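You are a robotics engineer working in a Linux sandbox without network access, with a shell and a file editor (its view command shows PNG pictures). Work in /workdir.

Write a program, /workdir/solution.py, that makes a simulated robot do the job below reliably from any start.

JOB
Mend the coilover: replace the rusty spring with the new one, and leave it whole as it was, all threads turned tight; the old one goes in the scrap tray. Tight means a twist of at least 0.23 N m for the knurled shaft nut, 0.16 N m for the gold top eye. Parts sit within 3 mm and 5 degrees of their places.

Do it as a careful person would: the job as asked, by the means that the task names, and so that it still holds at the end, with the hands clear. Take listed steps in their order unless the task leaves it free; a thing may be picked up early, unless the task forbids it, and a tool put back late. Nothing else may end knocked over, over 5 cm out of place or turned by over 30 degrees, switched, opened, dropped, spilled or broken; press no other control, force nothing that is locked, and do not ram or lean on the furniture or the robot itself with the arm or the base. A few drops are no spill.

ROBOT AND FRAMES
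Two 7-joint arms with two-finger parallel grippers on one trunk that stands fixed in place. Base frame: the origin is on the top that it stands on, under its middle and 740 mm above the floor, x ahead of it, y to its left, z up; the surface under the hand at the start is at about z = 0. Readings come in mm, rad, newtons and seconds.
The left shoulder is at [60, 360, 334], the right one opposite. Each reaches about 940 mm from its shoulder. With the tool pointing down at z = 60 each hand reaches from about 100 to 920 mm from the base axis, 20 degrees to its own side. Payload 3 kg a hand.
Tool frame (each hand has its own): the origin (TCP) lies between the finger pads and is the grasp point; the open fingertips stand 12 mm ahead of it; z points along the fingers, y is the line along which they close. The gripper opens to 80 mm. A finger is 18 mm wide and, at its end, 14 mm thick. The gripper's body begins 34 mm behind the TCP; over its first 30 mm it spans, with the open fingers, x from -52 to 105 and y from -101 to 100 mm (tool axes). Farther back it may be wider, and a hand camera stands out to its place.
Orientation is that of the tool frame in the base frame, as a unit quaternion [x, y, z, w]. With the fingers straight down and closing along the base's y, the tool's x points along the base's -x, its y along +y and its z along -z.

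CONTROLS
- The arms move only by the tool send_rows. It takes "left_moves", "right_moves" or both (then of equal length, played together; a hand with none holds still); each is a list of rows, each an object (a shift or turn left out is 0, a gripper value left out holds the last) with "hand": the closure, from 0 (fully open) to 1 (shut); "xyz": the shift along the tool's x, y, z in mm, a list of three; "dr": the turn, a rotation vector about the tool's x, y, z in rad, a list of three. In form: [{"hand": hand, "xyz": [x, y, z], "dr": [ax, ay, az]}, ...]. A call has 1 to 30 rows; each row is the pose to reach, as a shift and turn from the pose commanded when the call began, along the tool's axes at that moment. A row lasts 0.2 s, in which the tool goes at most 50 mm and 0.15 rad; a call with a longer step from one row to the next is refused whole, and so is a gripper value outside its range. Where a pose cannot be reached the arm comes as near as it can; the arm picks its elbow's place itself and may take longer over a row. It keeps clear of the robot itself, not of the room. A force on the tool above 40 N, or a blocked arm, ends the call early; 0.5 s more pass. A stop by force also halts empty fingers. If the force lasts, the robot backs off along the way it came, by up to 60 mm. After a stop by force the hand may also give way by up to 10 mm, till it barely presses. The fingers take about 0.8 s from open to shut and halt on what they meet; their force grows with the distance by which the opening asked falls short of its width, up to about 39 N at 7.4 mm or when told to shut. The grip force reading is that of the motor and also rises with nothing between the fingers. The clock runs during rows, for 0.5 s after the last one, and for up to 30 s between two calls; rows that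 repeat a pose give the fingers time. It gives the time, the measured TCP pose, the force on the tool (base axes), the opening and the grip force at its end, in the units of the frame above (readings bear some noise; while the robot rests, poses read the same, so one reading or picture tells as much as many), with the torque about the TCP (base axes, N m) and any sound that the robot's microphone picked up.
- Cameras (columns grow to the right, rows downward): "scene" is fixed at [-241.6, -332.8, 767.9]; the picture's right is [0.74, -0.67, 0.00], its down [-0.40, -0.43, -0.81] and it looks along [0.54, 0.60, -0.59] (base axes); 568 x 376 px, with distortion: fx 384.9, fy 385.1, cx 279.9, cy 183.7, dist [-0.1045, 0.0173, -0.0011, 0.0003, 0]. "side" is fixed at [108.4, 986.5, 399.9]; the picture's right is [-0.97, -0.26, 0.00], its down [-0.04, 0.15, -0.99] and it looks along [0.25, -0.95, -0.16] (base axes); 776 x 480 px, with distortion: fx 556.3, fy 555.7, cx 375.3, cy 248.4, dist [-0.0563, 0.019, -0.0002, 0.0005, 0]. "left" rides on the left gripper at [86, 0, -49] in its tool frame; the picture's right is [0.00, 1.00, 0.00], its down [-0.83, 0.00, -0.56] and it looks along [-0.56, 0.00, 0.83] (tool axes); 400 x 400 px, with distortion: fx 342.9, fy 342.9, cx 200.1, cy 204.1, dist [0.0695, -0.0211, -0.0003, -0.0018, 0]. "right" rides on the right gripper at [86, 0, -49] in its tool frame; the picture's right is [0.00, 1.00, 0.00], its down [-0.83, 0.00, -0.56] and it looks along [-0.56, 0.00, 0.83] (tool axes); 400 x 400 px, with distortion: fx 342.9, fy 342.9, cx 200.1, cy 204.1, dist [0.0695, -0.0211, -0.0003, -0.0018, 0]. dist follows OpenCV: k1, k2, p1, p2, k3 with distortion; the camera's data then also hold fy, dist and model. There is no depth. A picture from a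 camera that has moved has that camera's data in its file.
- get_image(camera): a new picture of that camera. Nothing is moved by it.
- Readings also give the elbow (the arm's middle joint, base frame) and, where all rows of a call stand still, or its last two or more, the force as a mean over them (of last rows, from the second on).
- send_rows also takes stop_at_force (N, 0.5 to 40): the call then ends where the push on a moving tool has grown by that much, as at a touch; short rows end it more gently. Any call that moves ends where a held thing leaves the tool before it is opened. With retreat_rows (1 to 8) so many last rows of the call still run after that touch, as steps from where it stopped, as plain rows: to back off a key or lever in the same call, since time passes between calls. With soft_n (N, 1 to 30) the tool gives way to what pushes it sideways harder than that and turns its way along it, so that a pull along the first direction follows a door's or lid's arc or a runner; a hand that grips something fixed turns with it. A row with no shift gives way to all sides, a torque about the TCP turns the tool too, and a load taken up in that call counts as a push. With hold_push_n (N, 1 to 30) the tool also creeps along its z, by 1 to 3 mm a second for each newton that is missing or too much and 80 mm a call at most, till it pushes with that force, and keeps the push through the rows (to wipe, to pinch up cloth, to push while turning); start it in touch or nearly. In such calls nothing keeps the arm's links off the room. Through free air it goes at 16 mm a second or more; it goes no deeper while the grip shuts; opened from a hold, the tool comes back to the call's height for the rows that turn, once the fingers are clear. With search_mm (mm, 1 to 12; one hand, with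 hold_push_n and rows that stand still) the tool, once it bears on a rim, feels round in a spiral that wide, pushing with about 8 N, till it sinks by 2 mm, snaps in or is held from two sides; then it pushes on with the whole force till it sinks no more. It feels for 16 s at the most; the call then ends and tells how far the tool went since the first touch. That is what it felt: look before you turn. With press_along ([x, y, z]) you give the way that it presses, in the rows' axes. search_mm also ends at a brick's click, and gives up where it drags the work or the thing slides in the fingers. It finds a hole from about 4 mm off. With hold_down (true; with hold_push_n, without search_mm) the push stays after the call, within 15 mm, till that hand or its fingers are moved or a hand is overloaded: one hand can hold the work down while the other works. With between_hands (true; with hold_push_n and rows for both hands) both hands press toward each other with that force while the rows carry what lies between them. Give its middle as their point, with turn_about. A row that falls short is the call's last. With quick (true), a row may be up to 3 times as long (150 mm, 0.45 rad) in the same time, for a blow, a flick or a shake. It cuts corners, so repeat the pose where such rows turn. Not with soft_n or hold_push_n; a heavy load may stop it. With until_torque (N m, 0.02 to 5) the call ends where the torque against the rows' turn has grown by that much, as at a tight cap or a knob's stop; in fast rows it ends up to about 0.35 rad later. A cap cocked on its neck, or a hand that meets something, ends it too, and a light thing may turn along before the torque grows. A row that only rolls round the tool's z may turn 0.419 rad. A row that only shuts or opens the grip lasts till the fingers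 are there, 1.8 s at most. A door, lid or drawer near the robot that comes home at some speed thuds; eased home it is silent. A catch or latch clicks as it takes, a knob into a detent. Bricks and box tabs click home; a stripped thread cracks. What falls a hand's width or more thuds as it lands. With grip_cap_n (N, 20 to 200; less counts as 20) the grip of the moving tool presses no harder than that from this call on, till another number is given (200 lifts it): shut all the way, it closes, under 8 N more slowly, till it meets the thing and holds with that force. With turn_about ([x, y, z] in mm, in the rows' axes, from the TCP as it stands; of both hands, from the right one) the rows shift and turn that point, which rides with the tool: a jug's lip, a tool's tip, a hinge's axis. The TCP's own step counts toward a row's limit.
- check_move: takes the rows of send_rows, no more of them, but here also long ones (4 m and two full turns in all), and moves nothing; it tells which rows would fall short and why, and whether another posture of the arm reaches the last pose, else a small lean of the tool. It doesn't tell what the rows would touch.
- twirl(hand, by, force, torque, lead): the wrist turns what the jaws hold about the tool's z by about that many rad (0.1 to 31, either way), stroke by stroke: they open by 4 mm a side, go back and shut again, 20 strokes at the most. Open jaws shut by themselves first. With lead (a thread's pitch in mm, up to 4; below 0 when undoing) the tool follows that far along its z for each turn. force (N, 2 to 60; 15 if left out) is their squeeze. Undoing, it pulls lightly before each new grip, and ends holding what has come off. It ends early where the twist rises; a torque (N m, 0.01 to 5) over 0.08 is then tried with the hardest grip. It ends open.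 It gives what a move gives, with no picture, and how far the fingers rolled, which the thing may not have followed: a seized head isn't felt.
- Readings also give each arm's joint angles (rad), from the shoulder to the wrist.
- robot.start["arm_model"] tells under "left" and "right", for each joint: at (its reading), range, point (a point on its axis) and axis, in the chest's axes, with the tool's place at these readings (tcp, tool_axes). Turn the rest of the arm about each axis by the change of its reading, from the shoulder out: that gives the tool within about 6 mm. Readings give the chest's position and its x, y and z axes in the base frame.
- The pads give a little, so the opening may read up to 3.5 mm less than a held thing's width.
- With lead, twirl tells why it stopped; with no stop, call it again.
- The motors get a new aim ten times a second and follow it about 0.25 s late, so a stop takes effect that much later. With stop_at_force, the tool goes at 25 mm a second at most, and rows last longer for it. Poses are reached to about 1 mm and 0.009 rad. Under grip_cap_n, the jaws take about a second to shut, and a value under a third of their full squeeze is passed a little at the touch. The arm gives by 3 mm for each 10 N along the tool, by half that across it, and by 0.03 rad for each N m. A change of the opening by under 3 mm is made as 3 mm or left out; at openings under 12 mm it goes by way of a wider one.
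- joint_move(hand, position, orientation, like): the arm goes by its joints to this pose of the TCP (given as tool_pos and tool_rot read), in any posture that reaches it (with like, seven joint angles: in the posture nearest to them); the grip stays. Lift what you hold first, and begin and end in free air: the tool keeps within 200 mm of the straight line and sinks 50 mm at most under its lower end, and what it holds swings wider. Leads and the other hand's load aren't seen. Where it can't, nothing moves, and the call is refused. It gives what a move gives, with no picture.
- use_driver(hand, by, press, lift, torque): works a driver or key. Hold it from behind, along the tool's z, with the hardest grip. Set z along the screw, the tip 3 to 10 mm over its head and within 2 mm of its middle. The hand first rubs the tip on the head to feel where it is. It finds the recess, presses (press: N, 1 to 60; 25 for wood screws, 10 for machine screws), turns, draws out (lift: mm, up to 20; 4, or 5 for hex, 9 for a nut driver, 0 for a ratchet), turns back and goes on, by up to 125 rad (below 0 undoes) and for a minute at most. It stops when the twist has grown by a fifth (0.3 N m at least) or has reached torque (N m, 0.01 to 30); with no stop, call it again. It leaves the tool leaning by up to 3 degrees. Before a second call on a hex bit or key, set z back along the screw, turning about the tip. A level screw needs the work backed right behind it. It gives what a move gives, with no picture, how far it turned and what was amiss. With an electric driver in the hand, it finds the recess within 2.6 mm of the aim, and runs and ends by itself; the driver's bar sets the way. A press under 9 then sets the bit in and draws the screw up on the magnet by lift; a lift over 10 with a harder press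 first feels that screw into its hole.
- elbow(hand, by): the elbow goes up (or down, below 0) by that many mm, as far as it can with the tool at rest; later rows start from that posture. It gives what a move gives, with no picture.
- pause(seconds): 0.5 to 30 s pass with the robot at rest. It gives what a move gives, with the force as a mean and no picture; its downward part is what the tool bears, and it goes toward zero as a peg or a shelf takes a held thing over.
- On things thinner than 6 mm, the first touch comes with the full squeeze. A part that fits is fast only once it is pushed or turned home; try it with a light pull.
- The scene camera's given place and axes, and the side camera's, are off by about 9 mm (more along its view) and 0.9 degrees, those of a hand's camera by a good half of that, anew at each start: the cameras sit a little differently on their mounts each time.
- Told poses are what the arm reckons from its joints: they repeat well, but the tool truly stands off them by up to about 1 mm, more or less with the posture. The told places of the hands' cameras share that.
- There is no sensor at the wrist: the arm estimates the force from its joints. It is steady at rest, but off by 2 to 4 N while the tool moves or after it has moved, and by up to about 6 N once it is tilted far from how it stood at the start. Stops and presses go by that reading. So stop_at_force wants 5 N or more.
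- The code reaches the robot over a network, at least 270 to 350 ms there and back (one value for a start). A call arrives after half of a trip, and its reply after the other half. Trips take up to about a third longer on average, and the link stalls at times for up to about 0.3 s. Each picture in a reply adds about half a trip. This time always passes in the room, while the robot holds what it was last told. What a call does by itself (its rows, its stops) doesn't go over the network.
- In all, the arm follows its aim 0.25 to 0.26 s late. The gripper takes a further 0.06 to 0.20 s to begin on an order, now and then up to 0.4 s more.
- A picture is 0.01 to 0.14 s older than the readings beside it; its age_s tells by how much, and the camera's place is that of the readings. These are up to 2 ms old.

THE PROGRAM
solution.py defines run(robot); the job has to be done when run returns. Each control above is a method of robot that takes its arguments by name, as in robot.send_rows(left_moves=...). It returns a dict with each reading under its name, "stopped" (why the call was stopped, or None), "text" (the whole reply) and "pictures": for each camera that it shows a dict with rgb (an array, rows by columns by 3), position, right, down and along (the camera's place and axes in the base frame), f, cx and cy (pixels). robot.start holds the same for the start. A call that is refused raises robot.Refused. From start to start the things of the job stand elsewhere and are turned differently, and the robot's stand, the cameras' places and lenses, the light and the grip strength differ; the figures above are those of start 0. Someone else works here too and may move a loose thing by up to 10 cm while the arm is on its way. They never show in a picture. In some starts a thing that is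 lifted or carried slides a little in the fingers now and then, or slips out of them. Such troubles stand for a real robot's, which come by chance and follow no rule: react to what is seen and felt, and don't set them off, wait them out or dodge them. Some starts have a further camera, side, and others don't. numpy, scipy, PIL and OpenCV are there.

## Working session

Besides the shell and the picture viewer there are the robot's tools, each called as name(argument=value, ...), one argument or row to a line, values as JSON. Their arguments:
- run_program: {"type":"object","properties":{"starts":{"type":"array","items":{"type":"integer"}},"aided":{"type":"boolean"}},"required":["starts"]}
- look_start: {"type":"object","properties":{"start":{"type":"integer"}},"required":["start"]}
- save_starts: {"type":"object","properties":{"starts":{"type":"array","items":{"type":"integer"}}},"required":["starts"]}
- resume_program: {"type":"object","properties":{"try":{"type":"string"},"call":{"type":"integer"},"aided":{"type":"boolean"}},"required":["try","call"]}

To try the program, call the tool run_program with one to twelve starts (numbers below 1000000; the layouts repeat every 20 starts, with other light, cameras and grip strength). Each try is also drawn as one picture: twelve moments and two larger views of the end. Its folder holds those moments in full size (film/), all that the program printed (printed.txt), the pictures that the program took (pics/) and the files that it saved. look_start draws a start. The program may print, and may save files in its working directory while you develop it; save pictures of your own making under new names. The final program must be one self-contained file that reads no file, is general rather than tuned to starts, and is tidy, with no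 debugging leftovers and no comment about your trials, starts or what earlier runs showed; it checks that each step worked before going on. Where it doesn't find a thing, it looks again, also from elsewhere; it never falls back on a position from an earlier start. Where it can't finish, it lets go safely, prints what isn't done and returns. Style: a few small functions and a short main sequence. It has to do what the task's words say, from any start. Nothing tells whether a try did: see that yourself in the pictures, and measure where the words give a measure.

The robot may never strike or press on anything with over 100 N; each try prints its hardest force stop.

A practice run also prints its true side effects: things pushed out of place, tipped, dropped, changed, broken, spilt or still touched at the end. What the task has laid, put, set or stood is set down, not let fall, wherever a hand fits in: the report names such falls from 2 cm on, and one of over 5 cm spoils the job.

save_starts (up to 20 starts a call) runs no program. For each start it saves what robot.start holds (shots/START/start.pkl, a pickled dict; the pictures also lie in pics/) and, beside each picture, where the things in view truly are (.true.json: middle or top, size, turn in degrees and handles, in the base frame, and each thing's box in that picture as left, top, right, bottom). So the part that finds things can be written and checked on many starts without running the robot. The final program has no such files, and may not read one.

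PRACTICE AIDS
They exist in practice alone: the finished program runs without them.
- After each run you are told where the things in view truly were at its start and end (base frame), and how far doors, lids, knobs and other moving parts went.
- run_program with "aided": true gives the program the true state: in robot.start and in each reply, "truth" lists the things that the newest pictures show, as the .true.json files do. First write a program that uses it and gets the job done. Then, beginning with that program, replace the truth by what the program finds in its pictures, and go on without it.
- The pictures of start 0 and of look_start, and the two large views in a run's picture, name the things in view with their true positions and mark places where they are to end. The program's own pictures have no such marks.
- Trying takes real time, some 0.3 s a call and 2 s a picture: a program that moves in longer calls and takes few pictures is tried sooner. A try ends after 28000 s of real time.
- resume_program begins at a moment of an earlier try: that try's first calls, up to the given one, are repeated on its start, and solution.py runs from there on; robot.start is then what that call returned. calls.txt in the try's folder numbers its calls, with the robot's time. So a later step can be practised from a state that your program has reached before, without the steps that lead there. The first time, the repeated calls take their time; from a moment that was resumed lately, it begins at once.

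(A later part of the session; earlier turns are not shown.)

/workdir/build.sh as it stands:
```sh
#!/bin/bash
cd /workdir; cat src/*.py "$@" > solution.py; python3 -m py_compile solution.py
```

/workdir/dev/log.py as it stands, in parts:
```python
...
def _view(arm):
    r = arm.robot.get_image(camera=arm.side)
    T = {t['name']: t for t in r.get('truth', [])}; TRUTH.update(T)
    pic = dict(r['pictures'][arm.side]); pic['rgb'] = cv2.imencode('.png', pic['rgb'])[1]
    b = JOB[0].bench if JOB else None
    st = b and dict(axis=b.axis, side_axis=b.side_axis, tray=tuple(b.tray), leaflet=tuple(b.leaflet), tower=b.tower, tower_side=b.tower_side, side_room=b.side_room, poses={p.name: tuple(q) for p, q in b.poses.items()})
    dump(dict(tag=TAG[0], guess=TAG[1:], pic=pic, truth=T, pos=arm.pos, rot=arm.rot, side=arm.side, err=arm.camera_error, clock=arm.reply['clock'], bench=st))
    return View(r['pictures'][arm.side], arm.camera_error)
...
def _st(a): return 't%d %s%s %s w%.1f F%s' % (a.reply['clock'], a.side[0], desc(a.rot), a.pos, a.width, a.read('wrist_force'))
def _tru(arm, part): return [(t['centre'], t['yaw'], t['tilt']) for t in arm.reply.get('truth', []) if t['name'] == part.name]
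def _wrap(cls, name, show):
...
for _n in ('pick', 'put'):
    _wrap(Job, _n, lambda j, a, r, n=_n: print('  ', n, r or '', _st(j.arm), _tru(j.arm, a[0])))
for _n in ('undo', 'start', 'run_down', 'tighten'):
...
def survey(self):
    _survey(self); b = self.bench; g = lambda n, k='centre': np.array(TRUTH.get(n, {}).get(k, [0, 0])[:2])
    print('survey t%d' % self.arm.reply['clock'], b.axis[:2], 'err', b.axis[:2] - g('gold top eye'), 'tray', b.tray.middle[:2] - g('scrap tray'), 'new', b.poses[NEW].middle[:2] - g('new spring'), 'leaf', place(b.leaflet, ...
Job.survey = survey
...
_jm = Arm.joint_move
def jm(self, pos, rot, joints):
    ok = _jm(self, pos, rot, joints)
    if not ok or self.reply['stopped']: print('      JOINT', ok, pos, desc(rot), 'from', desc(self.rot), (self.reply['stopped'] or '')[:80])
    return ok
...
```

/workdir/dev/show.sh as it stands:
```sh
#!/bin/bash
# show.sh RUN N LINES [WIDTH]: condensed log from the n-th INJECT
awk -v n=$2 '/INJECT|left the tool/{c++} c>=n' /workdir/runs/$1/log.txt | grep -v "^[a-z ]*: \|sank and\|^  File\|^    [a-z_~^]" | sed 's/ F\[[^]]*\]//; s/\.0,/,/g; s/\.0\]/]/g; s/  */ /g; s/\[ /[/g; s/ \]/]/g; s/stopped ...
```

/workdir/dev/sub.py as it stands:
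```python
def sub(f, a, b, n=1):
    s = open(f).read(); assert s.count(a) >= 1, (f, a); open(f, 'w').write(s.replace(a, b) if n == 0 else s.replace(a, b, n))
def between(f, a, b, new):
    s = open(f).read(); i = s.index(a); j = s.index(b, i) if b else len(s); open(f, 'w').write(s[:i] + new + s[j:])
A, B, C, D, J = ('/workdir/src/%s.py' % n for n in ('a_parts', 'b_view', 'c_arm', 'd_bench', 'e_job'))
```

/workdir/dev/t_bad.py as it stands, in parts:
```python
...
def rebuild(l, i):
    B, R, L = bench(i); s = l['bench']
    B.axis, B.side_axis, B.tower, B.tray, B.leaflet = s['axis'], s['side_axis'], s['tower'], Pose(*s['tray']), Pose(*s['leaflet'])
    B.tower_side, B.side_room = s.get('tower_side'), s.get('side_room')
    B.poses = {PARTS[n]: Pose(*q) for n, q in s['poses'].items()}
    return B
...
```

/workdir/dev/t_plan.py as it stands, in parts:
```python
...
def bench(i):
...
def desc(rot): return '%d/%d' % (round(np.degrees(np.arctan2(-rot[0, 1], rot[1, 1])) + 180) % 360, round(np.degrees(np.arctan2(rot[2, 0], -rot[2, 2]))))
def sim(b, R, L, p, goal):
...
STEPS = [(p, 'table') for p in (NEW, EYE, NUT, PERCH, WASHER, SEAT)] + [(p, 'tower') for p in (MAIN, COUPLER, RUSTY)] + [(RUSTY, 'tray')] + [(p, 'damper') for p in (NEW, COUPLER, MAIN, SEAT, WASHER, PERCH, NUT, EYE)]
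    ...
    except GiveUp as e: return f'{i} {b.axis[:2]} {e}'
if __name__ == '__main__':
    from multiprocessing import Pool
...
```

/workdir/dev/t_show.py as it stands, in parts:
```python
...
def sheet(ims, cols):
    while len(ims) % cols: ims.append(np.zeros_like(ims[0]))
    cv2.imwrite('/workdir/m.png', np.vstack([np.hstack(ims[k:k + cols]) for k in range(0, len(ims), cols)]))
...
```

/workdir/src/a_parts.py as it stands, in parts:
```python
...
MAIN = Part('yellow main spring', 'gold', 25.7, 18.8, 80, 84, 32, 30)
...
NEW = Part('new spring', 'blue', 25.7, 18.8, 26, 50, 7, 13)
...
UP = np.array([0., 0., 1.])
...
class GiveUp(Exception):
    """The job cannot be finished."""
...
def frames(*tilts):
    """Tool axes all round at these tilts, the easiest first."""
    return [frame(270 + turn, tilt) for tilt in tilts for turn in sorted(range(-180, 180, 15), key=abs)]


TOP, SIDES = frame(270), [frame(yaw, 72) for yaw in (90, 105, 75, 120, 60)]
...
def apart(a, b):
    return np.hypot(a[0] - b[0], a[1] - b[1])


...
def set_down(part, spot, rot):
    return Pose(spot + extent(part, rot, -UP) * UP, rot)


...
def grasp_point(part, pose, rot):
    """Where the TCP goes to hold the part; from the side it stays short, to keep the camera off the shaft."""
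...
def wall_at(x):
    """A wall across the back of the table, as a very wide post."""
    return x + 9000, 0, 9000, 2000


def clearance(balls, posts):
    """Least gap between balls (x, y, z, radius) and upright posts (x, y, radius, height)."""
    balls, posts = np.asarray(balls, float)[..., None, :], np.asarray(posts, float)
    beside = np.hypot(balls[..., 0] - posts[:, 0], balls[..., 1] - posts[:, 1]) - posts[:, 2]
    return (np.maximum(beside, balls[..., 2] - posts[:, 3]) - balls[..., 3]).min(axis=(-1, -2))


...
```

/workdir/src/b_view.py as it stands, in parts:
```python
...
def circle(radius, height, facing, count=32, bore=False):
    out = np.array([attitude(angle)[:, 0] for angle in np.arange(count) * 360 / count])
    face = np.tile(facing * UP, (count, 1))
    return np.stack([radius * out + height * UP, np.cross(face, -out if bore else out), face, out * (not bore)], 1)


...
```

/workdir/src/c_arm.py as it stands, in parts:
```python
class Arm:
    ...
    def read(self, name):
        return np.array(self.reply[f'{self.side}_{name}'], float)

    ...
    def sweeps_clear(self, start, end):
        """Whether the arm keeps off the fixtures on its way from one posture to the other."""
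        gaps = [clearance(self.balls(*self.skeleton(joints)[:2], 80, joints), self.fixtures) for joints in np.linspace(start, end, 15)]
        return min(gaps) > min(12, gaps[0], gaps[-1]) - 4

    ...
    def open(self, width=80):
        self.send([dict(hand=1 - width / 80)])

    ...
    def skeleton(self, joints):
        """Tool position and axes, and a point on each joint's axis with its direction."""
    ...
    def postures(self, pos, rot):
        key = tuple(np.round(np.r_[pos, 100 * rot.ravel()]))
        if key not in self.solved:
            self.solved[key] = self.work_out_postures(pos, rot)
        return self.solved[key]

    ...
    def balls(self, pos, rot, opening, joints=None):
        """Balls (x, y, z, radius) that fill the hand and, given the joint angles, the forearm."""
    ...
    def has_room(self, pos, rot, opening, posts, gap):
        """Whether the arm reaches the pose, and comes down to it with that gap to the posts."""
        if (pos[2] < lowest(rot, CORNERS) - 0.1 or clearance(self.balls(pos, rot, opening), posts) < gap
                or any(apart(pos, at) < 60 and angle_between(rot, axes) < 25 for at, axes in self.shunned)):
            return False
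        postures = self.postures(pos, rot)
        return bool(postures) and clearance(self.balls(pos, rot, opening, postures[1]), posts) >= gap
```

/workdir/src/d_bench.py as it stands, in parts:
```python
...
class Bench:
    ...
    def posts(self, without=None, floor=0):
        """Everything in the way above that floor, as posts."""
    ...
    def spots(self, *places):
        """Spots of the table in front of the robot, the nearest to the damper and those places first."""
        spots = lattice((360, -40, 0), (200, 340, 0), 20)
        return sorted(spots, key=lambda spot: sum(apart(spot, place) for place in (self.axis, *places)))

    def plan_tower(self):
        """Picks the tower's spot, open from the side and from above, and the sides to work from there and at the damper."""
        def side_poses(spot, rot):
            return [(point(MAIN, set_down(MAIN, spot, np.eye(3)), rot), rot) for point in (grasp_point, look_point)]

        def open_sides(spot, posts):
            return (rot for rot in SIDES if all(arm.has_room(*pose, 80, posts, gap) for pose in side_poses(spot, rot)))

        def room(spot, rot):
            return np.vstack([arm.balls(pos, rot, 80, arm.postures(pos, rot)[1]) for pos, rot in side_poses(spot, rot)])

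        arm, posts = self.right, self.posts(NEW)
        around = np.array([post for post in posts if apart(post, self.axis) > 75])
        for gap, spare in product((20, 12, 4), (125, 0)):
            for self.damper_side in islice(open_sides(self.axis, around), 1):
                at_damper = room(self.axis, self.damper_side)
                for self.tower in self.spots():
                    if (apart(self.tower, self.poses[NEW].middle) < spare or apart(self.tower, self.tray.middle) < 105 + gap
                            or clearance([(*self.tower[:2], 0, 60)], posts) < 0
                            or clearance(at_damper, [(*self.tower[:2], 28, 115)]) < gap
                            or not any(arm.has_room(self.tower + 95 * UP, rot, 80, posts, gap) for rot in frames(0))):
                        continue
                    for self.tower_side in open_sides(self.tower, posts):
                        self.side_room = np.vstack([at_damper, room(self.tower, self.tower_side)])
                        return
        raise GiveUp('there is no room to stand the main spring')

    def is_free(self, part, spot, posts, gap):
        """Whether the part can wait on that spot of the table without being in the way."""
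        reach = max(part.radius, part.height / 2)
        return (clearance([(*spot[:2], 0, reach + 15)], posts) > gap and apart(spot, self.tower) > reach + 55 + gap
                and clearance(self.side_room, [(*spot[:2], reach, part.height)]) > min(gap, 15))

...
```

```bash
cd /workdir/dev; export OMP_NUM_THREADS=1; cat > t_top.py <<'EOF'
from t_plan import *
def plot(b, name, extra=()):
    k = 0.5; im = np.full((560, 400, 3), 235, np.uint8); px = lambda p: (int((p[0] + 20) * k), int((600 - p[1]) * k))
    for x, y, r, h in sorted(b.posts(), key=lambda p: p[3]): cv2.circle(im, px((x, y)), int(r * k), (int(max(0, 200 - h)),) * 2 + (200,), -1)
    if b.side_room is not None:
        for x, y, z, r in b.side_room: cv2.circle(im, px((x, y)), int(r * k), (200, 120, 0), 1)
        cv2.circle(im, px(b.tower), 13, (0, 200, 200), -1)
    cv2.circle(im, px(b.poses[NEW].middle), 13, (255, 0, 0), -1)
    cv2.putText(im, name, (5, 20), 0, 0.6, (0, 0, 0), 2); return im
if __name__ == '__main__':
    ims = []
    for i in map(int, sys.argv[1:]):
        b, R, L = bench(i)
        try:
            b.plan_tower()
            for p, g in STEPS[:10]: sim(b, R, L, p, g)
        except GiveUp as e:
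            po = b.posts(NEW); po = np.array([p for p in po if apart(p, b.axis) > 75]); o = []
            for rot in SIDES:
                pos = grasp_point(MAIN, set_down(MAIN, b.axis, np.eye(3)), rot); q = R.postures(pos, rot); ba = R.balls(pos, rot, 80, q and q[1])
                c = [clearance(ba, [p]) for p in po]; o.append((desc(rot), bool(q), round(min(c)), po[np.argmin(c)]))
            print(i, e, o)
        ims.append(plot(b, str(i)))
    sheet(ims, 4)
EOF
python3 t_top.py 27 59 68 30 34 65 14 15
```

```text
27 there is no room to stand the main spring [('90/72', True, -19, array([460.,  -5.,  14.,  60.])), ('105/72', True, -24, array([464.,  36.,  14.,  60.])), ('75/72', True, -3, array([458., -26.,  14.,  60.])), ('120/72', True, -33, array([484.,  34.,  14., 100.])), ('60/72', False, 16, array([438., -24.,  14.,  20.]))]
59 there is no room to stand the main spring [('90/72', True, -24, array([406., 113.,  14.,  60.])), ('105/72', True, -26, array([426., 109.,  14., 100.])), ('75/72', False, -10, array([402.,  93.,  14.,  60.])), ('120/72', True, -29, array([429., 129.,  14., 100.])), ('60/72', False, 16, array([382.,  96.,  14.,  20.]))]
68 there is no room to stand the main spring [('90/72', True, -24, array([401., 105.,  14.,  60.])), ('105/72', True, -31, array([421., 101.,  14., 100.])), ('75/72', False, -16, array([397.,  85.,  14.,  60.])), ('120/72', True, -24, array([429., 142.,  14., 100.])), ('60/72', False, 9, array([397.,  85.,  14.,  60.]))]
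```

View /workdir/m.png

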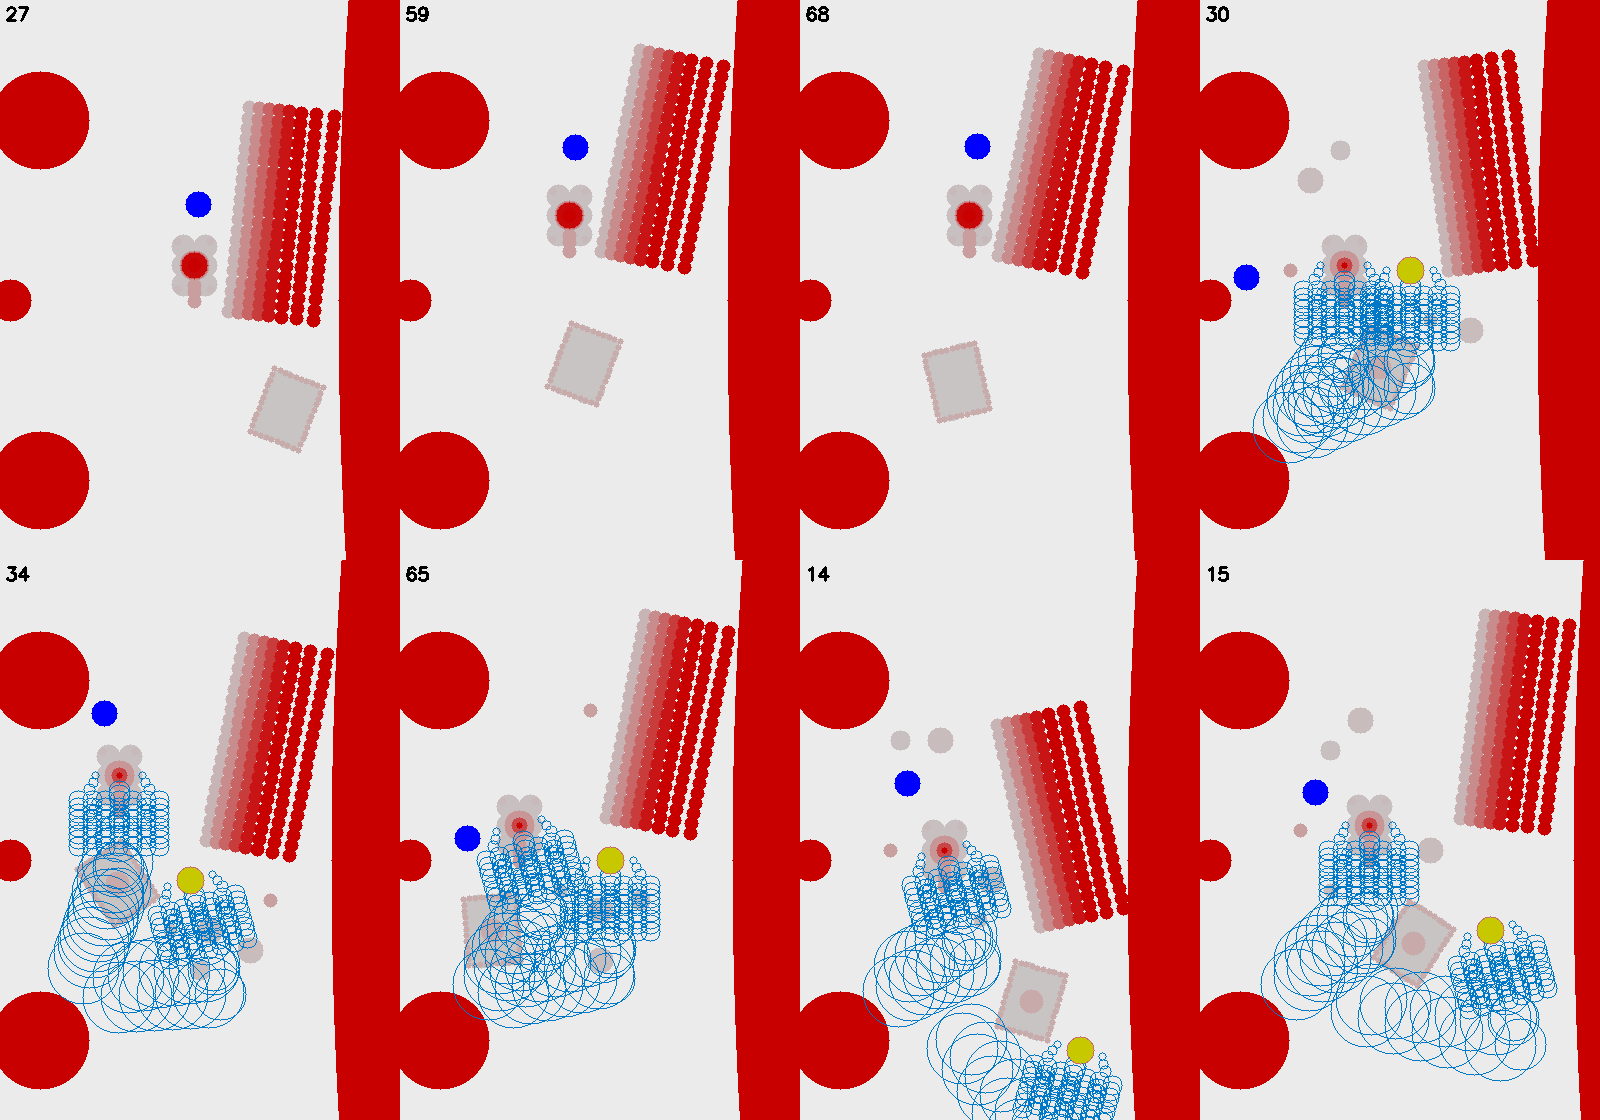

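```bash
cd /workdir && cat > /tmp/e.py <<'EOF'
exec(open('dev/sub.py').read())
sub(A, "return x + 9000, 0, 9000, 2000", "return x + 1e5, 0, 1e5, 2000")
between(D, "    def plan_tower(self):", "    def is_free(", '''    def side_poses(self, spot, rot):
        """The lowest poses in which the right hand takes a ring on that spot from the side, and looks at it."""
        return [(point(MAIN, set_down(MAIN, spot, np.eye(3)), rot), rot) for point in (grasp_point, look_point)]

    def open_side(self, spot, posts, gaps):
        """The first tool axes for side work on the spot that leave one of these gaps, or None."""
        return next((rot for gap, rot in product(gaps, SIDES)
                     if all(self.right.has_room(*pose, 80, posts, gap) for pose in self.side_poses(spot, rot))), None)

    def room_taken(self, spot, rot):
        """The balls of the right arm at side work on the spot."""
        return np.vstack([self.right.balls(pos, rot, 80, self.right.postures(pos, rot)[1]) for pos, _ in self.side_poses(spot, rot)])

    def plan_tower(self):
        """Picks the side to work from at the damper, and a spot for the tower that is open from a side and from above."""
        posts = self.posts(NEW)
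        self.damper_side = self.open_side(self.axis, [post for post in posts if apart(post, self.axis) > 75], (12, 4, -6, -18))
        if self.damper_side is None:
            raise GiveUp('the springs cannot be reached from the side')
        at_damper = self.room_taken(self.axis, self.damper_side)
        for gap, spare, spot in product((20, 12, 4), (125, 0), self.spots()):
            if (apart(spot, self.poses[NEW].middle) >= spare and apart(spot, self.tray.middle) > 105 + gap
                    and clearance([(*spot[:2], 0, 60)], posts) > 0 and clearance(at_damper, [(*spot[:2], 28, 115)]) > gap
                    and any(self.right.has_room(spot + 95 * UP, rot, 80, posts, gap) for rot in frames(0))):
                self.tower, self.tower_side = spot, self.open_side(spot, posts, [gap])
                if self.tower_side is not None:
                    self.side_room = np.vstack([at_damper, self.room_taken(spot, self.tower_side)])
                    return
        raise GiveUp('there is no room to stand the main spring')

''')
L='dev/log.py'
sub(L, "tower_side=b.tower_side,", "tower_side=b.tower_side, damper_side=b.damper_side,")
sub(L, "'tower', b.tower[:2], desc(b.tower_side),", "'side', desc(b.damper_side), 'tower', b.tower[:2], desc(b.tower_side),")
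sub(L, "print('  ', n, r or '', _st(j.arm), _tru(j.arm, a[0])))", "print('  ', n, r or '', _st(j.arm), _tru(j.arm, a[0]), _dev(j.arm)))")
sub(L, "def _tru(", '''def _dev(a):
    q = a.postures(a.pos, a.rot)
    if not q: return 'noIK'
    P, Q = a.skeleton(a.read('joint angles'))[2], a.skeleton(q[1])[2]
    return 'dev %d %d' % (np.linalg.norm(P[5] - Q[5]), np.linalg.norm(P[3] - Q[3]))
def _tru(''')
sub(L, "    ok = _jm(self, pos, rot, joints)\n", "    clear = self.sweeps_clear(self.read('joint angles'), joints); ok = _jm(self, pos, rot, joints)\n")
sub(L, "print('      JOINT', ok,", "print('      JOINT', self.side[0], 'clear', clear,")
sub('dev/t_bad.py', "    B.tower_side, B.side_room =", "    B.damper_side = s.get('damper_side', SIDES[0]); B.tower_side, B.side_room =")
EOF
python3 /tmp/e.py; ./build.sh dev/log.py; cd dev; export OMP_NUM_THREADS=1; python3 t_plan.py 11 18; python3 t_plan.py 27 28;  python3 t_plan.py 59 60
```

```text
11 [368. 120.] 90 tower [220 120] 90 |  |  r270/0>300/0 |  r270/0>270/0 | carries 18 1s
12 [318.  20.] 90 tower [480 -20] 90 |  |  r0/20>150/20 |  r270/0>270/0 | carries 18 1s
13 [368.  20.] 90 tower [200  60] 105 |  |  r270/0>210/0 |  r255/20>270/20 | carries 18 7s
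14 [268.  20.] 105 tower [ 540 -380] 60 |  |  r195/0>15/0 |  r270/0>195/0 | carries 18 32s
15 [318.  70.] 90 tower [ 560 -140] 105 |  |  r270/0>300/0 |  r285/0>270/0 | carries 18 8s
16 [218.  70.] 105 tower [400 -20] 120 |  |  r0/20>240/20 |  l120/50>165/50 r195/50>0/50 | carries 19 12s
17 [368.  70.] 90 tower [220 100] 90 |  |  r270/0>225/0 |  r270/20>270/20 | carries 18 0s
27 [368.  70.] 75 tower [220 100] 90 |  |  r270/0>195/0 |  r345/20>270/20 | carries 18 0s
59 [318. 170.] the springs cannot be reached from the side
```

run_program(
  starts=[223,234,235,236,232,233],
  aided=true,
)

```text
start 223: the program ran to its end; ended at 1507 s after 766 calls; force stops 0; side effects: none; picture: runs/041_start223/film.png
truly, at the start (base frame, mm): new spring middle [220.0, 307.0, 13.0], turned 61.0 degrees; red spring coupler middle [268.0, 170.0, 80.0], turned -90.0 degrees; yellow main spring middle [268.0, 170.0, 124.0], turned -90.0 degrees; white spring seat middle [268.0, 170.0, 166.0], turned -90.0 degrees; bronze thrust washer middle [268.0, 170.0, 176.0], turned -90.0 degrees; black top perch middle [268.0, 170.0, 186.0], turned -90.0 degrees; knurled shaft nut middle [268.0, 170.0, 197.0], turned -90.0 degrees; gold top eye middle [268.0, 170.0, 223.0], turned -90.0 degrees; rusty spring middle [268.0, 170.0, 63.0], turned -90.0 degrees; scrap top [457.0, -21.0, 4.0], turned -118.0 degrees; scrap tray middle [457.0, -21.0, 14.0], turned -118.0 degrees
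truly, at the end (base frame, mm): new spring middle [268.0, 170.0, 63.0], turned 1.0 degrees; red spring coupler middle [269.0, 170.0, 80.0], turned -90.0 degrees; yellow main spring middle [269.0, 171.0, 124.0], turned -92.0 degrees; white spring seat middle [268.0, 170.0, 166.0], turned -107.0 degrees; bronze thrust washer middle [268.0, 170.0, 176.0], turned -93.0 degrees; black top perch middle [268.0, 170.0, 186.0], turned -93.0 degrees; knurled shaft nut middle [268.0, 170.0, 197.0], turned -96.0 degrees; gold top eye middle [268.0, 170.0, 223.0], turned -91.0 degrees; rusty spring middle [461.0, -18.0, 17.0], turned -60.0 degrees; scrap top [457.0, -21.0, 4.0], turned -118.0 degrees
cpu 50 slips 0 BAD 0 FAIL 1 The coilover is mended.

start 234: the program ran to its end; ended at 2232 s after 1029 calls; force stops 0; side effects: none; picture: runs/041_start234/film.png
truly, at the start (base frame, mm): new spring middle [195.0, 153.0, 13.0], turned 146.0 degrees; red spring coupler middle [268.0, 20.0, 80.0], turned -90.0 degrees; yellow main spring middle [268.0, 20.0, 124.0], turned -90.0 degrees; white spring seat middle [268.0, 20.0, 166.0], turned -90.0 degrees; bronze thrust washer middle [268.0, 20.0, 176.0], turned -90.0 degrees; black top perch middle [268.0, 20.0, 186.0], turned -90.0 degrees; knurled shaft nut middle [268.0, 20.0, 197.0], turned -90.0 degrees; gold top eye middle [268.0, 20.0, 223.0], turned -90.0 degrees; rusty spring middle [268.0, 20.0, 63.0], turned -90.0 degrees; scrap top [443.0, -282.0, 4.0], turned -106.0 degrees; leaflet middle [492.0, 84.0, 133.0], turned -78.0 degrees
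truly, at the end (base frame, mm): new spring middle [268.0, 19.0, 63.0], turned 106.0 degrees; red spring coupler middle [542.0, -377.0, 84.0], turned -137.0 degrees; yellow main spring middle [543.0, -377.0, 40.0], turned -132.0 degrees; white spring seat middle [161.0, -38.0, 6.0], turned -121.0 degrees; bronze thrust washer middle [361.0, -181.0, 4.0], turned -75.0 degrees; black top perch middle [260.0, 240.0, 6.0], turned -60.0 degrees; knurled shaft nut middle [339.0, -120.0, 5.0], turned -60.0 degrees; gold top eye middle [160.0, 41.0, 20.0], turned 180.0 degrees; rusty spring middle [450.0, -278.0, 17.0], turned 52.0 degrees; scrap top [443.0, -282.0, 4.0], turned -106.0 degrees; leaflet middle [492.0, 84.0, 133.0], turned -78.0 degrees; scrap tray middle [443.0, -282.0, 14.0], turned -106.0 degrees
cpu 79 slips 0 BAD 1 FAIL 0 Not done: the new spring did not get to the damper.

start 235: the program ran to its end; ended at 4141 s after 1965 calls; force stops 1, the hardest at 40 N; side effects: none; picture: runs/041_start235/film.png
truly, at the start (base frame, mm): new spring middle [211.0, 135.0, 13.0], turned -122.0 degrees; red spring coupler middle [318.0, 70.0, 80.0], turned -90.0 degrees; yellow main spring middle [318.0, 70.0, 124.0], turned -90.0 degrees; white spring seat middle [318.0, 70.0, 166.0], turned -90.0 degrees; bronze thrust washer middle [318.0, 70.0, 176.0], turned -90.0 degrees; black top perch middle [318.0, 70.0, 186.0], turned -90.0 degrees; knurled shaft nut middle [318.0, 70.0, 197.0], turned -90.0 degrees; gold top eye middle [318.0, 70.0, 223.0], turned -90.0 degrees; rusty spring middle [318.0, 70.0, 63.0], turned -90.0 degrees; leaflet middle [601.0, 277.0, 133.0], turned -97.0 degrees
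truly, at the end (base frame, mm): new spring middle [211.0, 135.0, 13.0], turned -122.0 degrees; red spring coupler middle [318.0, 70.0, 80.0], turned -90.0 degrees; yellow main spring middle [544.0, 24.0, 26.0], turned -30.0 degrees; white spring seat middle [299.0, 280.0, 6.0], turned -90.0 degrees; bronze thrust washer middle [241.0, 220.0, 4.0], turned -90.0 degrees; black top perch middle [240.0, -61.0, 6.0], turned -150.0 degrees; knurled shaft nut middle [159.0, -38.0, 5.0], turned 12.0 degrees; gold top eye middle [179.0, 61.0, 20.0], turned -135.0 degrees; rusty spring middle [318.0, 70.0, 63.0], turned -90.0 degrees; scrap tray middle [407.0, -167.0, 14.0], turned -123.0 degrees; leaflet middle [588.0, 304.0, 133.0], turned -102.0 degrees
cpu 273 slips 2 BAD 114 FAIL 3 Not done: the yellow main spring did not get to the tower.

start 236: the program ran to its end; ended at 1532 s after 775 calls; force stops 0; side effects: none; picture: runs/041_start236/film.png
truly, at the start (base frame, mm): new spring middle [69.0, 170.0, 13.0], turned 131.0 degrees; red spring coupler middle [218.0, 70.0, 80.0], turned -90.0 degrees; yellow main spring middle [218.0, 70.0, 124.0], turned -90.0 degrees; white spring seat middle [218.0, 70.0, 166.0], turned -90.0 degrees; bronze thrust washer middle [218.0, 70.0, 176.0], turned -90.0 degrees; black top perch middle [218.0, 70.0, 186.0], turned -90.0 degrees; knurled shaft nut middle [218.0, 70.0, 197.0], turned -90.0 degrees; gold top eye middle [218.0, 70.0, 223.0], turned -90.0 degrees; rusty spring middle [218.0, 70.0, 63.0], turned -90.0 degrees; scrap top [261.0, -142.0, 4.0], turned -67.0 degrees; leaflet middle [504.0, 257.0, 133.0], turned -96.0 degrees
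truly, at the end (base frame, mm): new spring middle [218.0, 70.0, 63.0], turned -66.0 degrees; red spring coupler middle [218.0, 70.0, 80.0], turned -93.0 degrees; yellow main spring middle [218.0, 70.0, 124.0], turned -90.0 degrees; white spring seat middle [218.0, 70.0, 166.0], turned -76.0 degrees; bronze thrust washer middle [218.0, 71.0, 176.0], turned -92.0 degrees; black top perch middle [218.0, 70.0, 186.0], turned -92.0 degrees; knurled shaft nut middle [218.0, 70.0, 197.0], turned -116.0 degrees; gold top eye middle [218.0, 70.0, 223.0], turned -91.0 degrees; rusty spring middle [267.0, -140.0, 17.0], turned 165.0 degrees; scrap top [261.0, -142.0, 4.0], turned -67.0 degrees; scrap tray middle [261.0, -142.0, 14.0], turned -67.0 degrees; leaflet middle [504.0, 257.0, 133.0], turned -96.0 degrees
cpu 57 slips 0 BAD 2 FAIL 1 The coilover is mended.

start 232: the program ran to its end; ended at 1529 s after 774 calls; force stops 0; side effects: none; picture: runs/041_start232/film.png
truly, at the start (base frame, mm): new spring middle [246.0, 149.0, 13.0], turned 56.0 degrees; red spring coupler middle [318.0, 20.0, 80.0], turned -90.0 degrees; yellow main spring middle [318.0, 20.0, 124.0], turned -90.0 degrees; white spring seat middle [318.0, 20.0, 166.0], turned -90.0 degrees; bronze thrust washer middle [318.0, 20.0, 176.0], turned -90.0 degrees; black top perch middle [318.0, 20.0, 186.0], turned -90.0 degrees; knurled shaft nut middle [318.0, 20.0, 197.0], turned -90.0 degrees; gold top eye middle [318.0, 20.0, 223.0], turned -90.0 degrees; rusty spring middle [318.0, 20.0, 63.0], turned -90.0 degrees; scrap top [283.0, -164.0, 4.0], turned -90.0 degrees; leaflet middle [546.0, 268.0, 133.0], turned -92.0 degrees
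truly, at the end (base frame, mm): new spring middle [318.0, 20.0, 63.0], turned 40.0 degrees; red spring coupler middle [318.0, 20.0, 80.0], turned -88.0 degrees; yellow main spring middle [318.0, 21.0, 124.0], turned -90.0 degrees; white spring seat middle [318.0, 20.0, 166.0], turned -92.0 degrees; bronze thrust washer middle [318.0, 20.0, 176.0], turned -90.0 degrees; black top perch middle [318.0, 20.0, 186.0], turned -94.0 degrees; knurled shaft nut middle [318.0, 20.0, 197.0], turned -97.0 degrees; gold top eye middle [318.0, 20.0, 223.0], turned -92.0 degrees; rusty spring middle [284.0, -167.0, 17.0], turned 120.0 degrees; scrap top [283.0, -164.0, 4.0], turned -90.0 degrees; scrap tray middle [283.0, -164.0, 14.0], turned -90.0 degrees; leaflet middle [546.0, 268.0, 133.0], turned -92.0 degrees
cpu 49 slips 1 BAD 0 FAIL 0 The coilover is mended.

start 233: the program ran to its end; ended at 1512 s after 764 calls; force stops 1, the hardest at 40 N; side effects: none; picture: runs/041_start233/film.png
truly, at the start (base frame, mm): new spring middle [343.0, 136.0, 13.0], turned -154.0 degrees; red spring coupler middle [368.0, 20.0, 80.0], turned -90.0 degrees; yellow main spring middle [368.0, 20.0, 124.0], turned -90.0 degrees; white spring seat middle [368.0, 20.0, 166.0], turned -90.0 degrees; black top perch middle [368.0, 20.0, 186.0], turned -90.0 degrees; knurled shaft nut middle [368.0, 20.0, 197.0], turned -90.0 degrees; gold top eye middle [368.0, 20.0, 223.0], turned -90.0 degrees; rusty spring middle [368.0, 20.0, 63.0], turned -90.0 degrees; scrap top [393.0, -186.0, 4.0], turned -90.0 degrees; leaflet middle [581.0, 182.0, 133.0], turned -88.0 degrees
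truly, at the end (base frame, mm): new spring middle [368.0, 20.0, 63.0], turned -155.0 degrees; red spring coupler middle [368.0, 21.0, 80.0], turned -93.0 degrees; yellow main spring middle [368.0, 21.0, 124.0], turned -90.0 degrees; white spring seat middle [368.0, 20.0, 166.0], turned -97.0 degrees; black top perch middle [368.0, 20.0, 186.0], turned -93.0 degrees; knurled shaft nut middle [368.0, 20.0, 197.0], turned -96.0 degrees; gold top eye middle [368.0, 20.0, 223.0], turned -92.0 degrees; rusty spring middle [398.0, -186.0, 17.0], turned -134.0 degrees; scrap top [393.0, -186.0, 4.0], turned -90.0 degrees; leaflet middle [581.0, 182.0, 133.0], turned -88.0 degrees; scrap tray middle [393.0, -186.0, 14.0], turned -90.0 degrees
cpu 53 slips 0 BAD 0 FAIL 0 The coilover is mended.
```

```bash
cd /workdir; cat > dev/c.sh <<'EOF'
#!/bin/bash
grep -v "sank and\|^  File\|^    [a-z_~^]" | sed 's/ F\[[^]]*\]//; s/\.0,/,/g; s/\.0\]/]/g; s/  */ /g; s/\[ /[/g; s/ \]/]/g; s/stopped in row//; s/; the commanded pose is now[a-z ]*//' | cut -c1-${1:-190}
EOF
chmod +x dev/c.sh; echo == 234; awk '/plan new damper/{f=1} f' runs/041_start234/log.txt | dev/c.sh | head -22; echo == 235; grep -v "^look\|plan" runs/041_start235/log.txt | grep -n "" | grep -m1 -B3 "left the tool" | dev/c.sh; dev/show.sh 041_start235 1 60 170
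```

```text
== 234
 plan new damper () r270/0 > [541. -378. 88.] 195/0
 pick t908 r270/0 [194.9 154.9 20.2] w51.8 [([196, 153, 13], 146, 0)] dev 11 23
 put t920 r195/0 [540.7 -377.7 108.1] w51.8 [([539, -379, 101], 71, 0)] dev 12 32
look new t932 r60/72 0.68 [538.3 -379.4 101.] tilt 0 err [-0.7 -0.4 0.] tt 0 
 plan new damper () r60/72 > [268.3 21.9 50.] 105/72
 pick t943 r60/72 [535.7 -383.1 113.8] w50.4 [([539, -379, 101], 71, 0)] dev 1 15
 put t962 r105/72 [268.9 18. 77.3] w50.4 [([268, 23, 65], 115, 4)] dev 0 2
look new t967 r105/72 0.53 [268.9 18.8 63.] tilt 0 err [0.9 -1.2 0.] tt 0 
 plan new damper () r105/72 > [541. -378. 88.] 60/72
 pick t985 r105/72 [269.5 14.7 250.1] w50.0 [([269, 20, 237], 113, 0)] dev 0 1
 put t997 r60/72 [539.8 -383.2 115.5] w50.0 [([542, -379, 102], 67, 3)] dev 0 22
look new t1002 r60/72 0.69 [540.1 -379.8 101.] tilt 0 err [-0.9 -0.8 0.] tt 0 
 plan new damper () r60/72 > [268.3 21.9 50.] 105/72
 pick t1013 r60/72 [537.5 -383.7 114.5] w48.6 [([542, -377, 101], 59, 1)] dev 1 23
 put t1038 r105/73 [269.4 14.9 77.9] w48.6 [([268, 22, 65], 104, 4)] dev 1 10
look new t1043 r105/72 0.51 [269.3 18.8 63.] tilt 0 err [0.3 -1.2 0.] tt 0 
 plan new damper () r105/72 > [541. -378. 88.] 60/72
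 pick t1061 r105/72 [270.1 16. 249.7] w49.0 [([269, 22, 237], 105, 0)] dev 0 6
 put t1072 r60/72 [538.5 -382.7 113.9] w49.0 [([542, -378, 101], 60, 0)] dev 0 20
look new t1077 r60/72 0.69 [540.5 -378.7 101.] tilt 0 err [-1.5 -0.7 0.] tt 0 
 plan new damper () r60/72 > [268.3 21.9 50.] 105/72
 pick t1089 r60/72 [539. -381.6 113.9] w49.0 [([541, -378, 101], 60, 0)] dev 0 19
== 235
13: pick t588 r270/0 [318.2 69.7 241.9] w52.7 [([318, 70, 230], -90, 0)] dev 2 3
14: put t597 r270/0 [298.6 279.8 18.3] w52.7 [([298, 280, 6], -90, 0)] dev 24 70
15: pick t641 r90/72 [317.9 64.8 294.3] w52.2 [([318, 70, 264], -90, 0)] dev 0 1
16: STOP t647 [560.4 -142.3 101.3]  6 (right hand): the held thing left the tool[]
 STOP t647 [560.4 -142.3 101.3]  6 (right hand): the held thing left the tool; the commanded pose is now the measured one []
 put RAISED it slipped out of the fingers t647 r105/72 [560.4 -142.3 101.3] w0.0 [([549, 49, 27], 17, 92)] dev 0 1
look main t655 r105/72 0.04 [547.6 -116.2 99.] tilt 37 err [-1.4 -165.2 72.] tt 92 BAD
look main t679 r300/0 0.46 [555.4 40.1 52.2] tilt 74 err [6.4 -8.9 25.2] tt 92 BAD
look main t694 r45/20 0.40 [581.5 22.5 25.7] tilt 90 err [32.5 -26.5 -1.3] tt 92 BAD
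look main t708 r210/0 0.48 [576.7 25. 25.7] tilt 90 err [27.7 -24. -1.3] tt 92 BAD
 plan main tower () None
look nut t722 r300/0 0.62 [459. 20.5 5.] tilt 0 err [-1. 0.5 0.] tt 0 
 plan nut table () r195/0 > [160 -40 0] 120/0
 pick RAISED the fingers did not get it squarely t746 r195/0 [459.4 21.3 13.5] w0.0 [([424, -17, 5], -136, 0)] dev 4 9
look main t761 r120/0 0.39 [579.6 27.1 25.7] tilt 90 err [30.6 -21.9 -1.3] tt 92 BAD
 plan main tower () None
look nut t780 r120/0 0.76 [423.6 -16.6 5.] tilt 0 err [-0.4 0.4 0.] tt 0 
look nut t798 r300/0 0.62 [424. -16.8 5.] tilt 0 err [0. 0.2 0.] tt 0 
 plan nut table () r315/0 > [160 -40 0] 120/0
 pick t820 r315/0 [423.3 -17.7 13.6] w30.1 [([423, -17, 5], -136, 0)] dev 0 1
 STOP t824 [383.7 -21.5 274.7]  5 (right hand): the held thing left the tool; the commanded pose is now the measured one ['heard: thud']
 put RAISED it slipped out of the fingers t824 r285/0 [383.7 -21.5 274.7] w0.0 [([402, -17, 13], 50, 166)] dev 1 3
look main t839 r135/-1 0.47 [577.1 21.2 41.5] tilt 74 err [28.1 -27.8 14.5] tt 92 BAD
look main t862 r225/0 0.44 [575.9 42.2 25.7] tilt 89 err [26.9 -6.8 -1.3] tt 92 BAD
look main t874 r150/0 0.46 [581.6 25.3 25.7] tilt 90 err [32.6 -23.7 -1.3] tt 92 BAD
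look main t905 r210/0 0.43 [579.2 23.1 25.7] tilt 90 err [30.2 -25.9 -1.3] tt 92 BAD
look main t918 r135/-1 0.39 [580.9 10.1 25.7] tilt 90 err [31.9 -38.9 -1.3] tt 92 BAD
 plan main tower () None
look main t934 r285/0 0.52 [548.7 49. 25.7] tilt 90 err [-0.3 -0. -1.3] tt 92 
look main t945 r150/0 0.44 [581.3 36.2 25.7] tilt 90 err [32.3 -12.8 -1.3] tt 92 BAD
look main t957 r150/0 0.43 [585.6 28.7 25.7] tilt 90 err [36.6 -20.3 -1.3] tt 92 BAD
 plan main table ([-7],) None
look main t971 r135/0 0.46 [576.3 26.1 36.8] tilt 70 err [27.3 -22.9 9.8] tt 92 BAD
 plan main table ([-14],) None
look main t989 r30/20 0.40 [573.4 39.9 36.8] tilt 70 err [24.4 -9.1 9.8] tt 92 BAD
 plan main tower () None
look main t1003 r240/0 0.46 [575.9 39. 36.8] tilt 70 err [26.9 -10. 9.8] tt 92 BAD
 plan main table ([-7],) None
look main t1015 r240/0 0.47 [578.4 27.5 36.8] tilt 70 err [29.4 -21.5 9.8] tt 92 BAD
 plan main table ([-14],) None
look main t1033 r270/0 0.58 [549.3 49.1 35.] tilt 84 err [0.3 0.1 8.] tt 92 BAD
look main t1049 r180/0 0.53 [549.6 49.2 25.7] tilt 90 err [0.6 0.2 -1.3] tt 92 
 plan main tower () None
look main t1061 r165/0 0.33 [546.3 44.5 40.] tilt 0 err [-2.7 -4.5 13.] tt 92 BAD
look main t1074 r255/0 0.39 [573.8 41. 25.7] tilt 90 err [24.8 -8. -1.3] tt 92 BAD
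look main t1087 r45/35 0.45 [577.4 40.1 25.7] tilt 90 err [28.4 -8.9 -1.3] tt 92 BAD
 plan main table ([-7],) None
look main t1107 r45/35 0.46 [581.2 40.3 25.7] tilt 89 err [32.2 -8.7 -1.3] tt 92 BAD
 plan main table ([-14],) None
look main t1125 r150/0 0.45 [582.7 21.8 25.7] tilt 89 err [33.7 -27.2 -1.3] tt 92 BAD
look main t1141 r270/0 0.52 [548.7 49.3 25.7] tilt 90 err [-0.3 0.3 -1.3] tt 92 
look main t1151 r300/0 0.36 [582.6 43.7 25.7] tilt 90 err [33.6 -5.3 -1.3] tt 92 BAD
look main t1178 r270/0 0.53 [549. 49.4 25.7] tilt 90 err [-0. 0.4 -1.3] tt 92 
look main t1190 r300/0 0.34 [577. 41.1 25.7] tilt 90 err [28. -7.9 -1.3] tt 92 BAD
look main t1200 r285/0 0.48 [572.5 29.6 49.5] tilt 79 err [23.5 -19.4 22.5] tt 92 BAD
look main t1210 r345/20 0.37 [559.9 42. 40.] tilt 0 err [10.9 -7. 13.] tt 92 BAD
look main t1228 r225/0 0.50 [548.4 49.4 25.7] tilt 90 err [-0.6 0.4 -1.3] tt 92 
look main t1237 r301/0 0.33 [537.8 38.6 40.] tilt 0 err [-11.2 -10.4 13.] tt 92 BAD
look main t1255 r345/0 0.48 [274.4 17.4 30.4] tilt 82 err [-274.6 -31.6 3.4] tt 92 BAD
look main t1271 r165/0 0.40 [351.4 18.8 39.7] tilt 89 err [-197.6 -30.2 12.7] tt 92 BAD
look main t1288 r345/0 0.44 [274.3 18.2 33.7] tilt 90 err [-274.7 -30.8 6.7] tt 92 BAD
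 FAIL [420. 230. 480.] 180/22 at t1302 r180/22 [419.3 201.3 478.8] w79.8 [0.8 0.8 0.3 0.5 0.1 2.1 1.1] None
look main t1318 r270/0 0.48 [548.8 47.6 25.7] tilt 90 err [-0.2 -1.4 -1.3] tt 92 
look main t1331 r241/0 0.45 [524.7 52.3 25.7] tilt 89 err [-24.3 3.3 -1.3] tt 92 BAD
```

```bash
cd /workdir/dev && export OMP_NUM_THREADS=1; python3 t_bad.py ../runs/041_start235 679 708 934 1049; python3 - <<'EOF'
import re,glob,collections,numpy as np
rows=[]
for f in sorted(glob.glob('/workdir/runs/04[01]*/log.txt')):
    d=collections.defaultdict(list)
    for l in open(f):
        m=re.match(r'look (main|coupler|rusty|new) t\d+ r(\d+)/7\d (\S+) \[(.*?)\] tilt 0 err \[(.*?)\]',l)
        if m:
            yaw=np.radians(int(m[2])); p=np.array(m[4].split(),float); e=np.array(m[5].split(),float)
            dam={'main':124,'coupler':80,'rusty':63,'new':63}[m[1]]==p[2]
            d[m[1]+('D' if dam else 'T')].append(e[0]*np.cos(yaw)+e[1]*np.sin(yaw))
    print(f[14:26],' '.join('%s %s'%(k,'%5.1f'%np.mean(d[k][:2]) if d[k] else '    -') for k in ('mainD','couplerD','rustyD','newD','mainT','couplerT','rustyT','newT')))
EOF
```

```text
679 yellow main spring guess [558.   28.   25.7] 90 fit 0.46 [555.4  40.1  52.2] 74 true ([549.0, 49.0, 27.0], 17.0, 92, np.float64(0.46))
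708 yellow main spring guess [581.5  22.5  25.7] 90 fit 0.48 [576.7  25.   25.7] 90 true ([549.0, 49.0, 27.0], 17.0, 92, np.float64(0.38))
934 yellow main spring guess [580.9  10.1  25.7] 90 fit 0.52 [548.7  49.   25.7] 90 true ([549.0, 49.0, 27.0], 17.0, 92, np.float64(0.52))
1049 yellow main spring guess [549.3  49.1  35. ] 85 fit 0.53 [549.6  49.2  25.7] 90 true ([549.0, 49.0, 27.0], 17.0, 92, np.float64(0.54))
040_start221 mainD   0.5 couplerD   0.2 rustyD   0.1 newD   0.0 mainT  -1.1 couplerT  -0.3 rustyT  -0.9 newT  -1.0
040_start222 mainD  -0.7 couplerD  -0.5 rustyD  -0.7 newD  -0.8 mainT  -0.4 couplerT  -0.5 rustyT  -1.5 newT  -0.6
040_start223 mainD  -0.1 couplerD   0.4 rustyD  -0.5 newD     - mainT   0.2 couplerT   0.6 rustyT  -1.2 newT     -
040_start229 mainD  -0.3 couplerD   0.4 rustyD  -0.7 newD  -0.7 mainT  -0.4 couplerT  -0.2 rustyT  -0.3 newT  -0.8
040_start232 mainD  -2.4 couplerD     - rustyD     - newD     - mainT     - couplerT     - rustyT     - newT     -
040_start233 mainD     - couplerD     - rustyD     - newD     - mainT     - couplerT     - rustyT     - newT     -
040_start234 mainD     - couplerD     - rustyD     - newD     - mainT     - couplerT     - rustyT     - newT     -
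040_start235 mainD  -0.5 couplerD   0.5 rustyD     - newD     - mainT  -0.2 couplerT     - rustyT     - newT     -
040_start236 mainD   0.1 couplerD   0.9 rustyD  -0.2 newD     - mainT   0.4 couplerT   1.2 rustyT  -0.2 newT     -
040_start237 mainD  -2.7 couplerD  -2.1 rustyD  -2.6 newD  -2.7 mainT  -2.2 couplerT  -2.0 rustyT  -3.0 newT  -2.2
040_start238 mainD  -2.3 couplerD  -1.9 rustyD  -2.3 newD  -2.1 mainT  -2.4 couplerT  -1.5 rustyT  -2.9 newT  -1.8
040_start239 mainD  -3.0 couplerD  -2.5 rustyD  -3.1 newD  -3.6 mainT  -3.0 couplerT  -2.7 rustyT  -4.3 newT  -2.5
041_start223 mainD  -1.0 couplerD  -0.4 rustyD  -0.9 newD  -0.4 mainT  -0.2 couplerT  -0.1 rustyT  -0.3 newT  -1.0
041_start232 mainD  -2.0 couplerD  -1.1 rustyD  -2.0 newD  -2.8 mainT  -1.8 couplerT  -0.9 rustyT  -2.2 newT  -2.1
041_start233 mainD  -1.4 couplerD  -0.6 rustyD  -1.2 newD  -0.6 mainT  -0.8 couplerT  -0.1 rustyT  -0.5 newT  -1.3
041_start234 mainD  -1.4 couplerD  -0.6 rustyD  -1.5 newD  -1.3 mainT  -0.7 couplerT  -0.5 rustyT  -0.7 newT  -0.9
041_start235 mainD  -0.7 couplerD     - rustyD     - newD     - mainT     - couplerT     - rustyT     - newT     -
041_start236 mainD  -1.0 couplerD  -0.0 rustyD  -0.6 newD  -1.2 mainT  -0.2 couplerT   0.3 rustyT   0.3 newT  -1.1
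```

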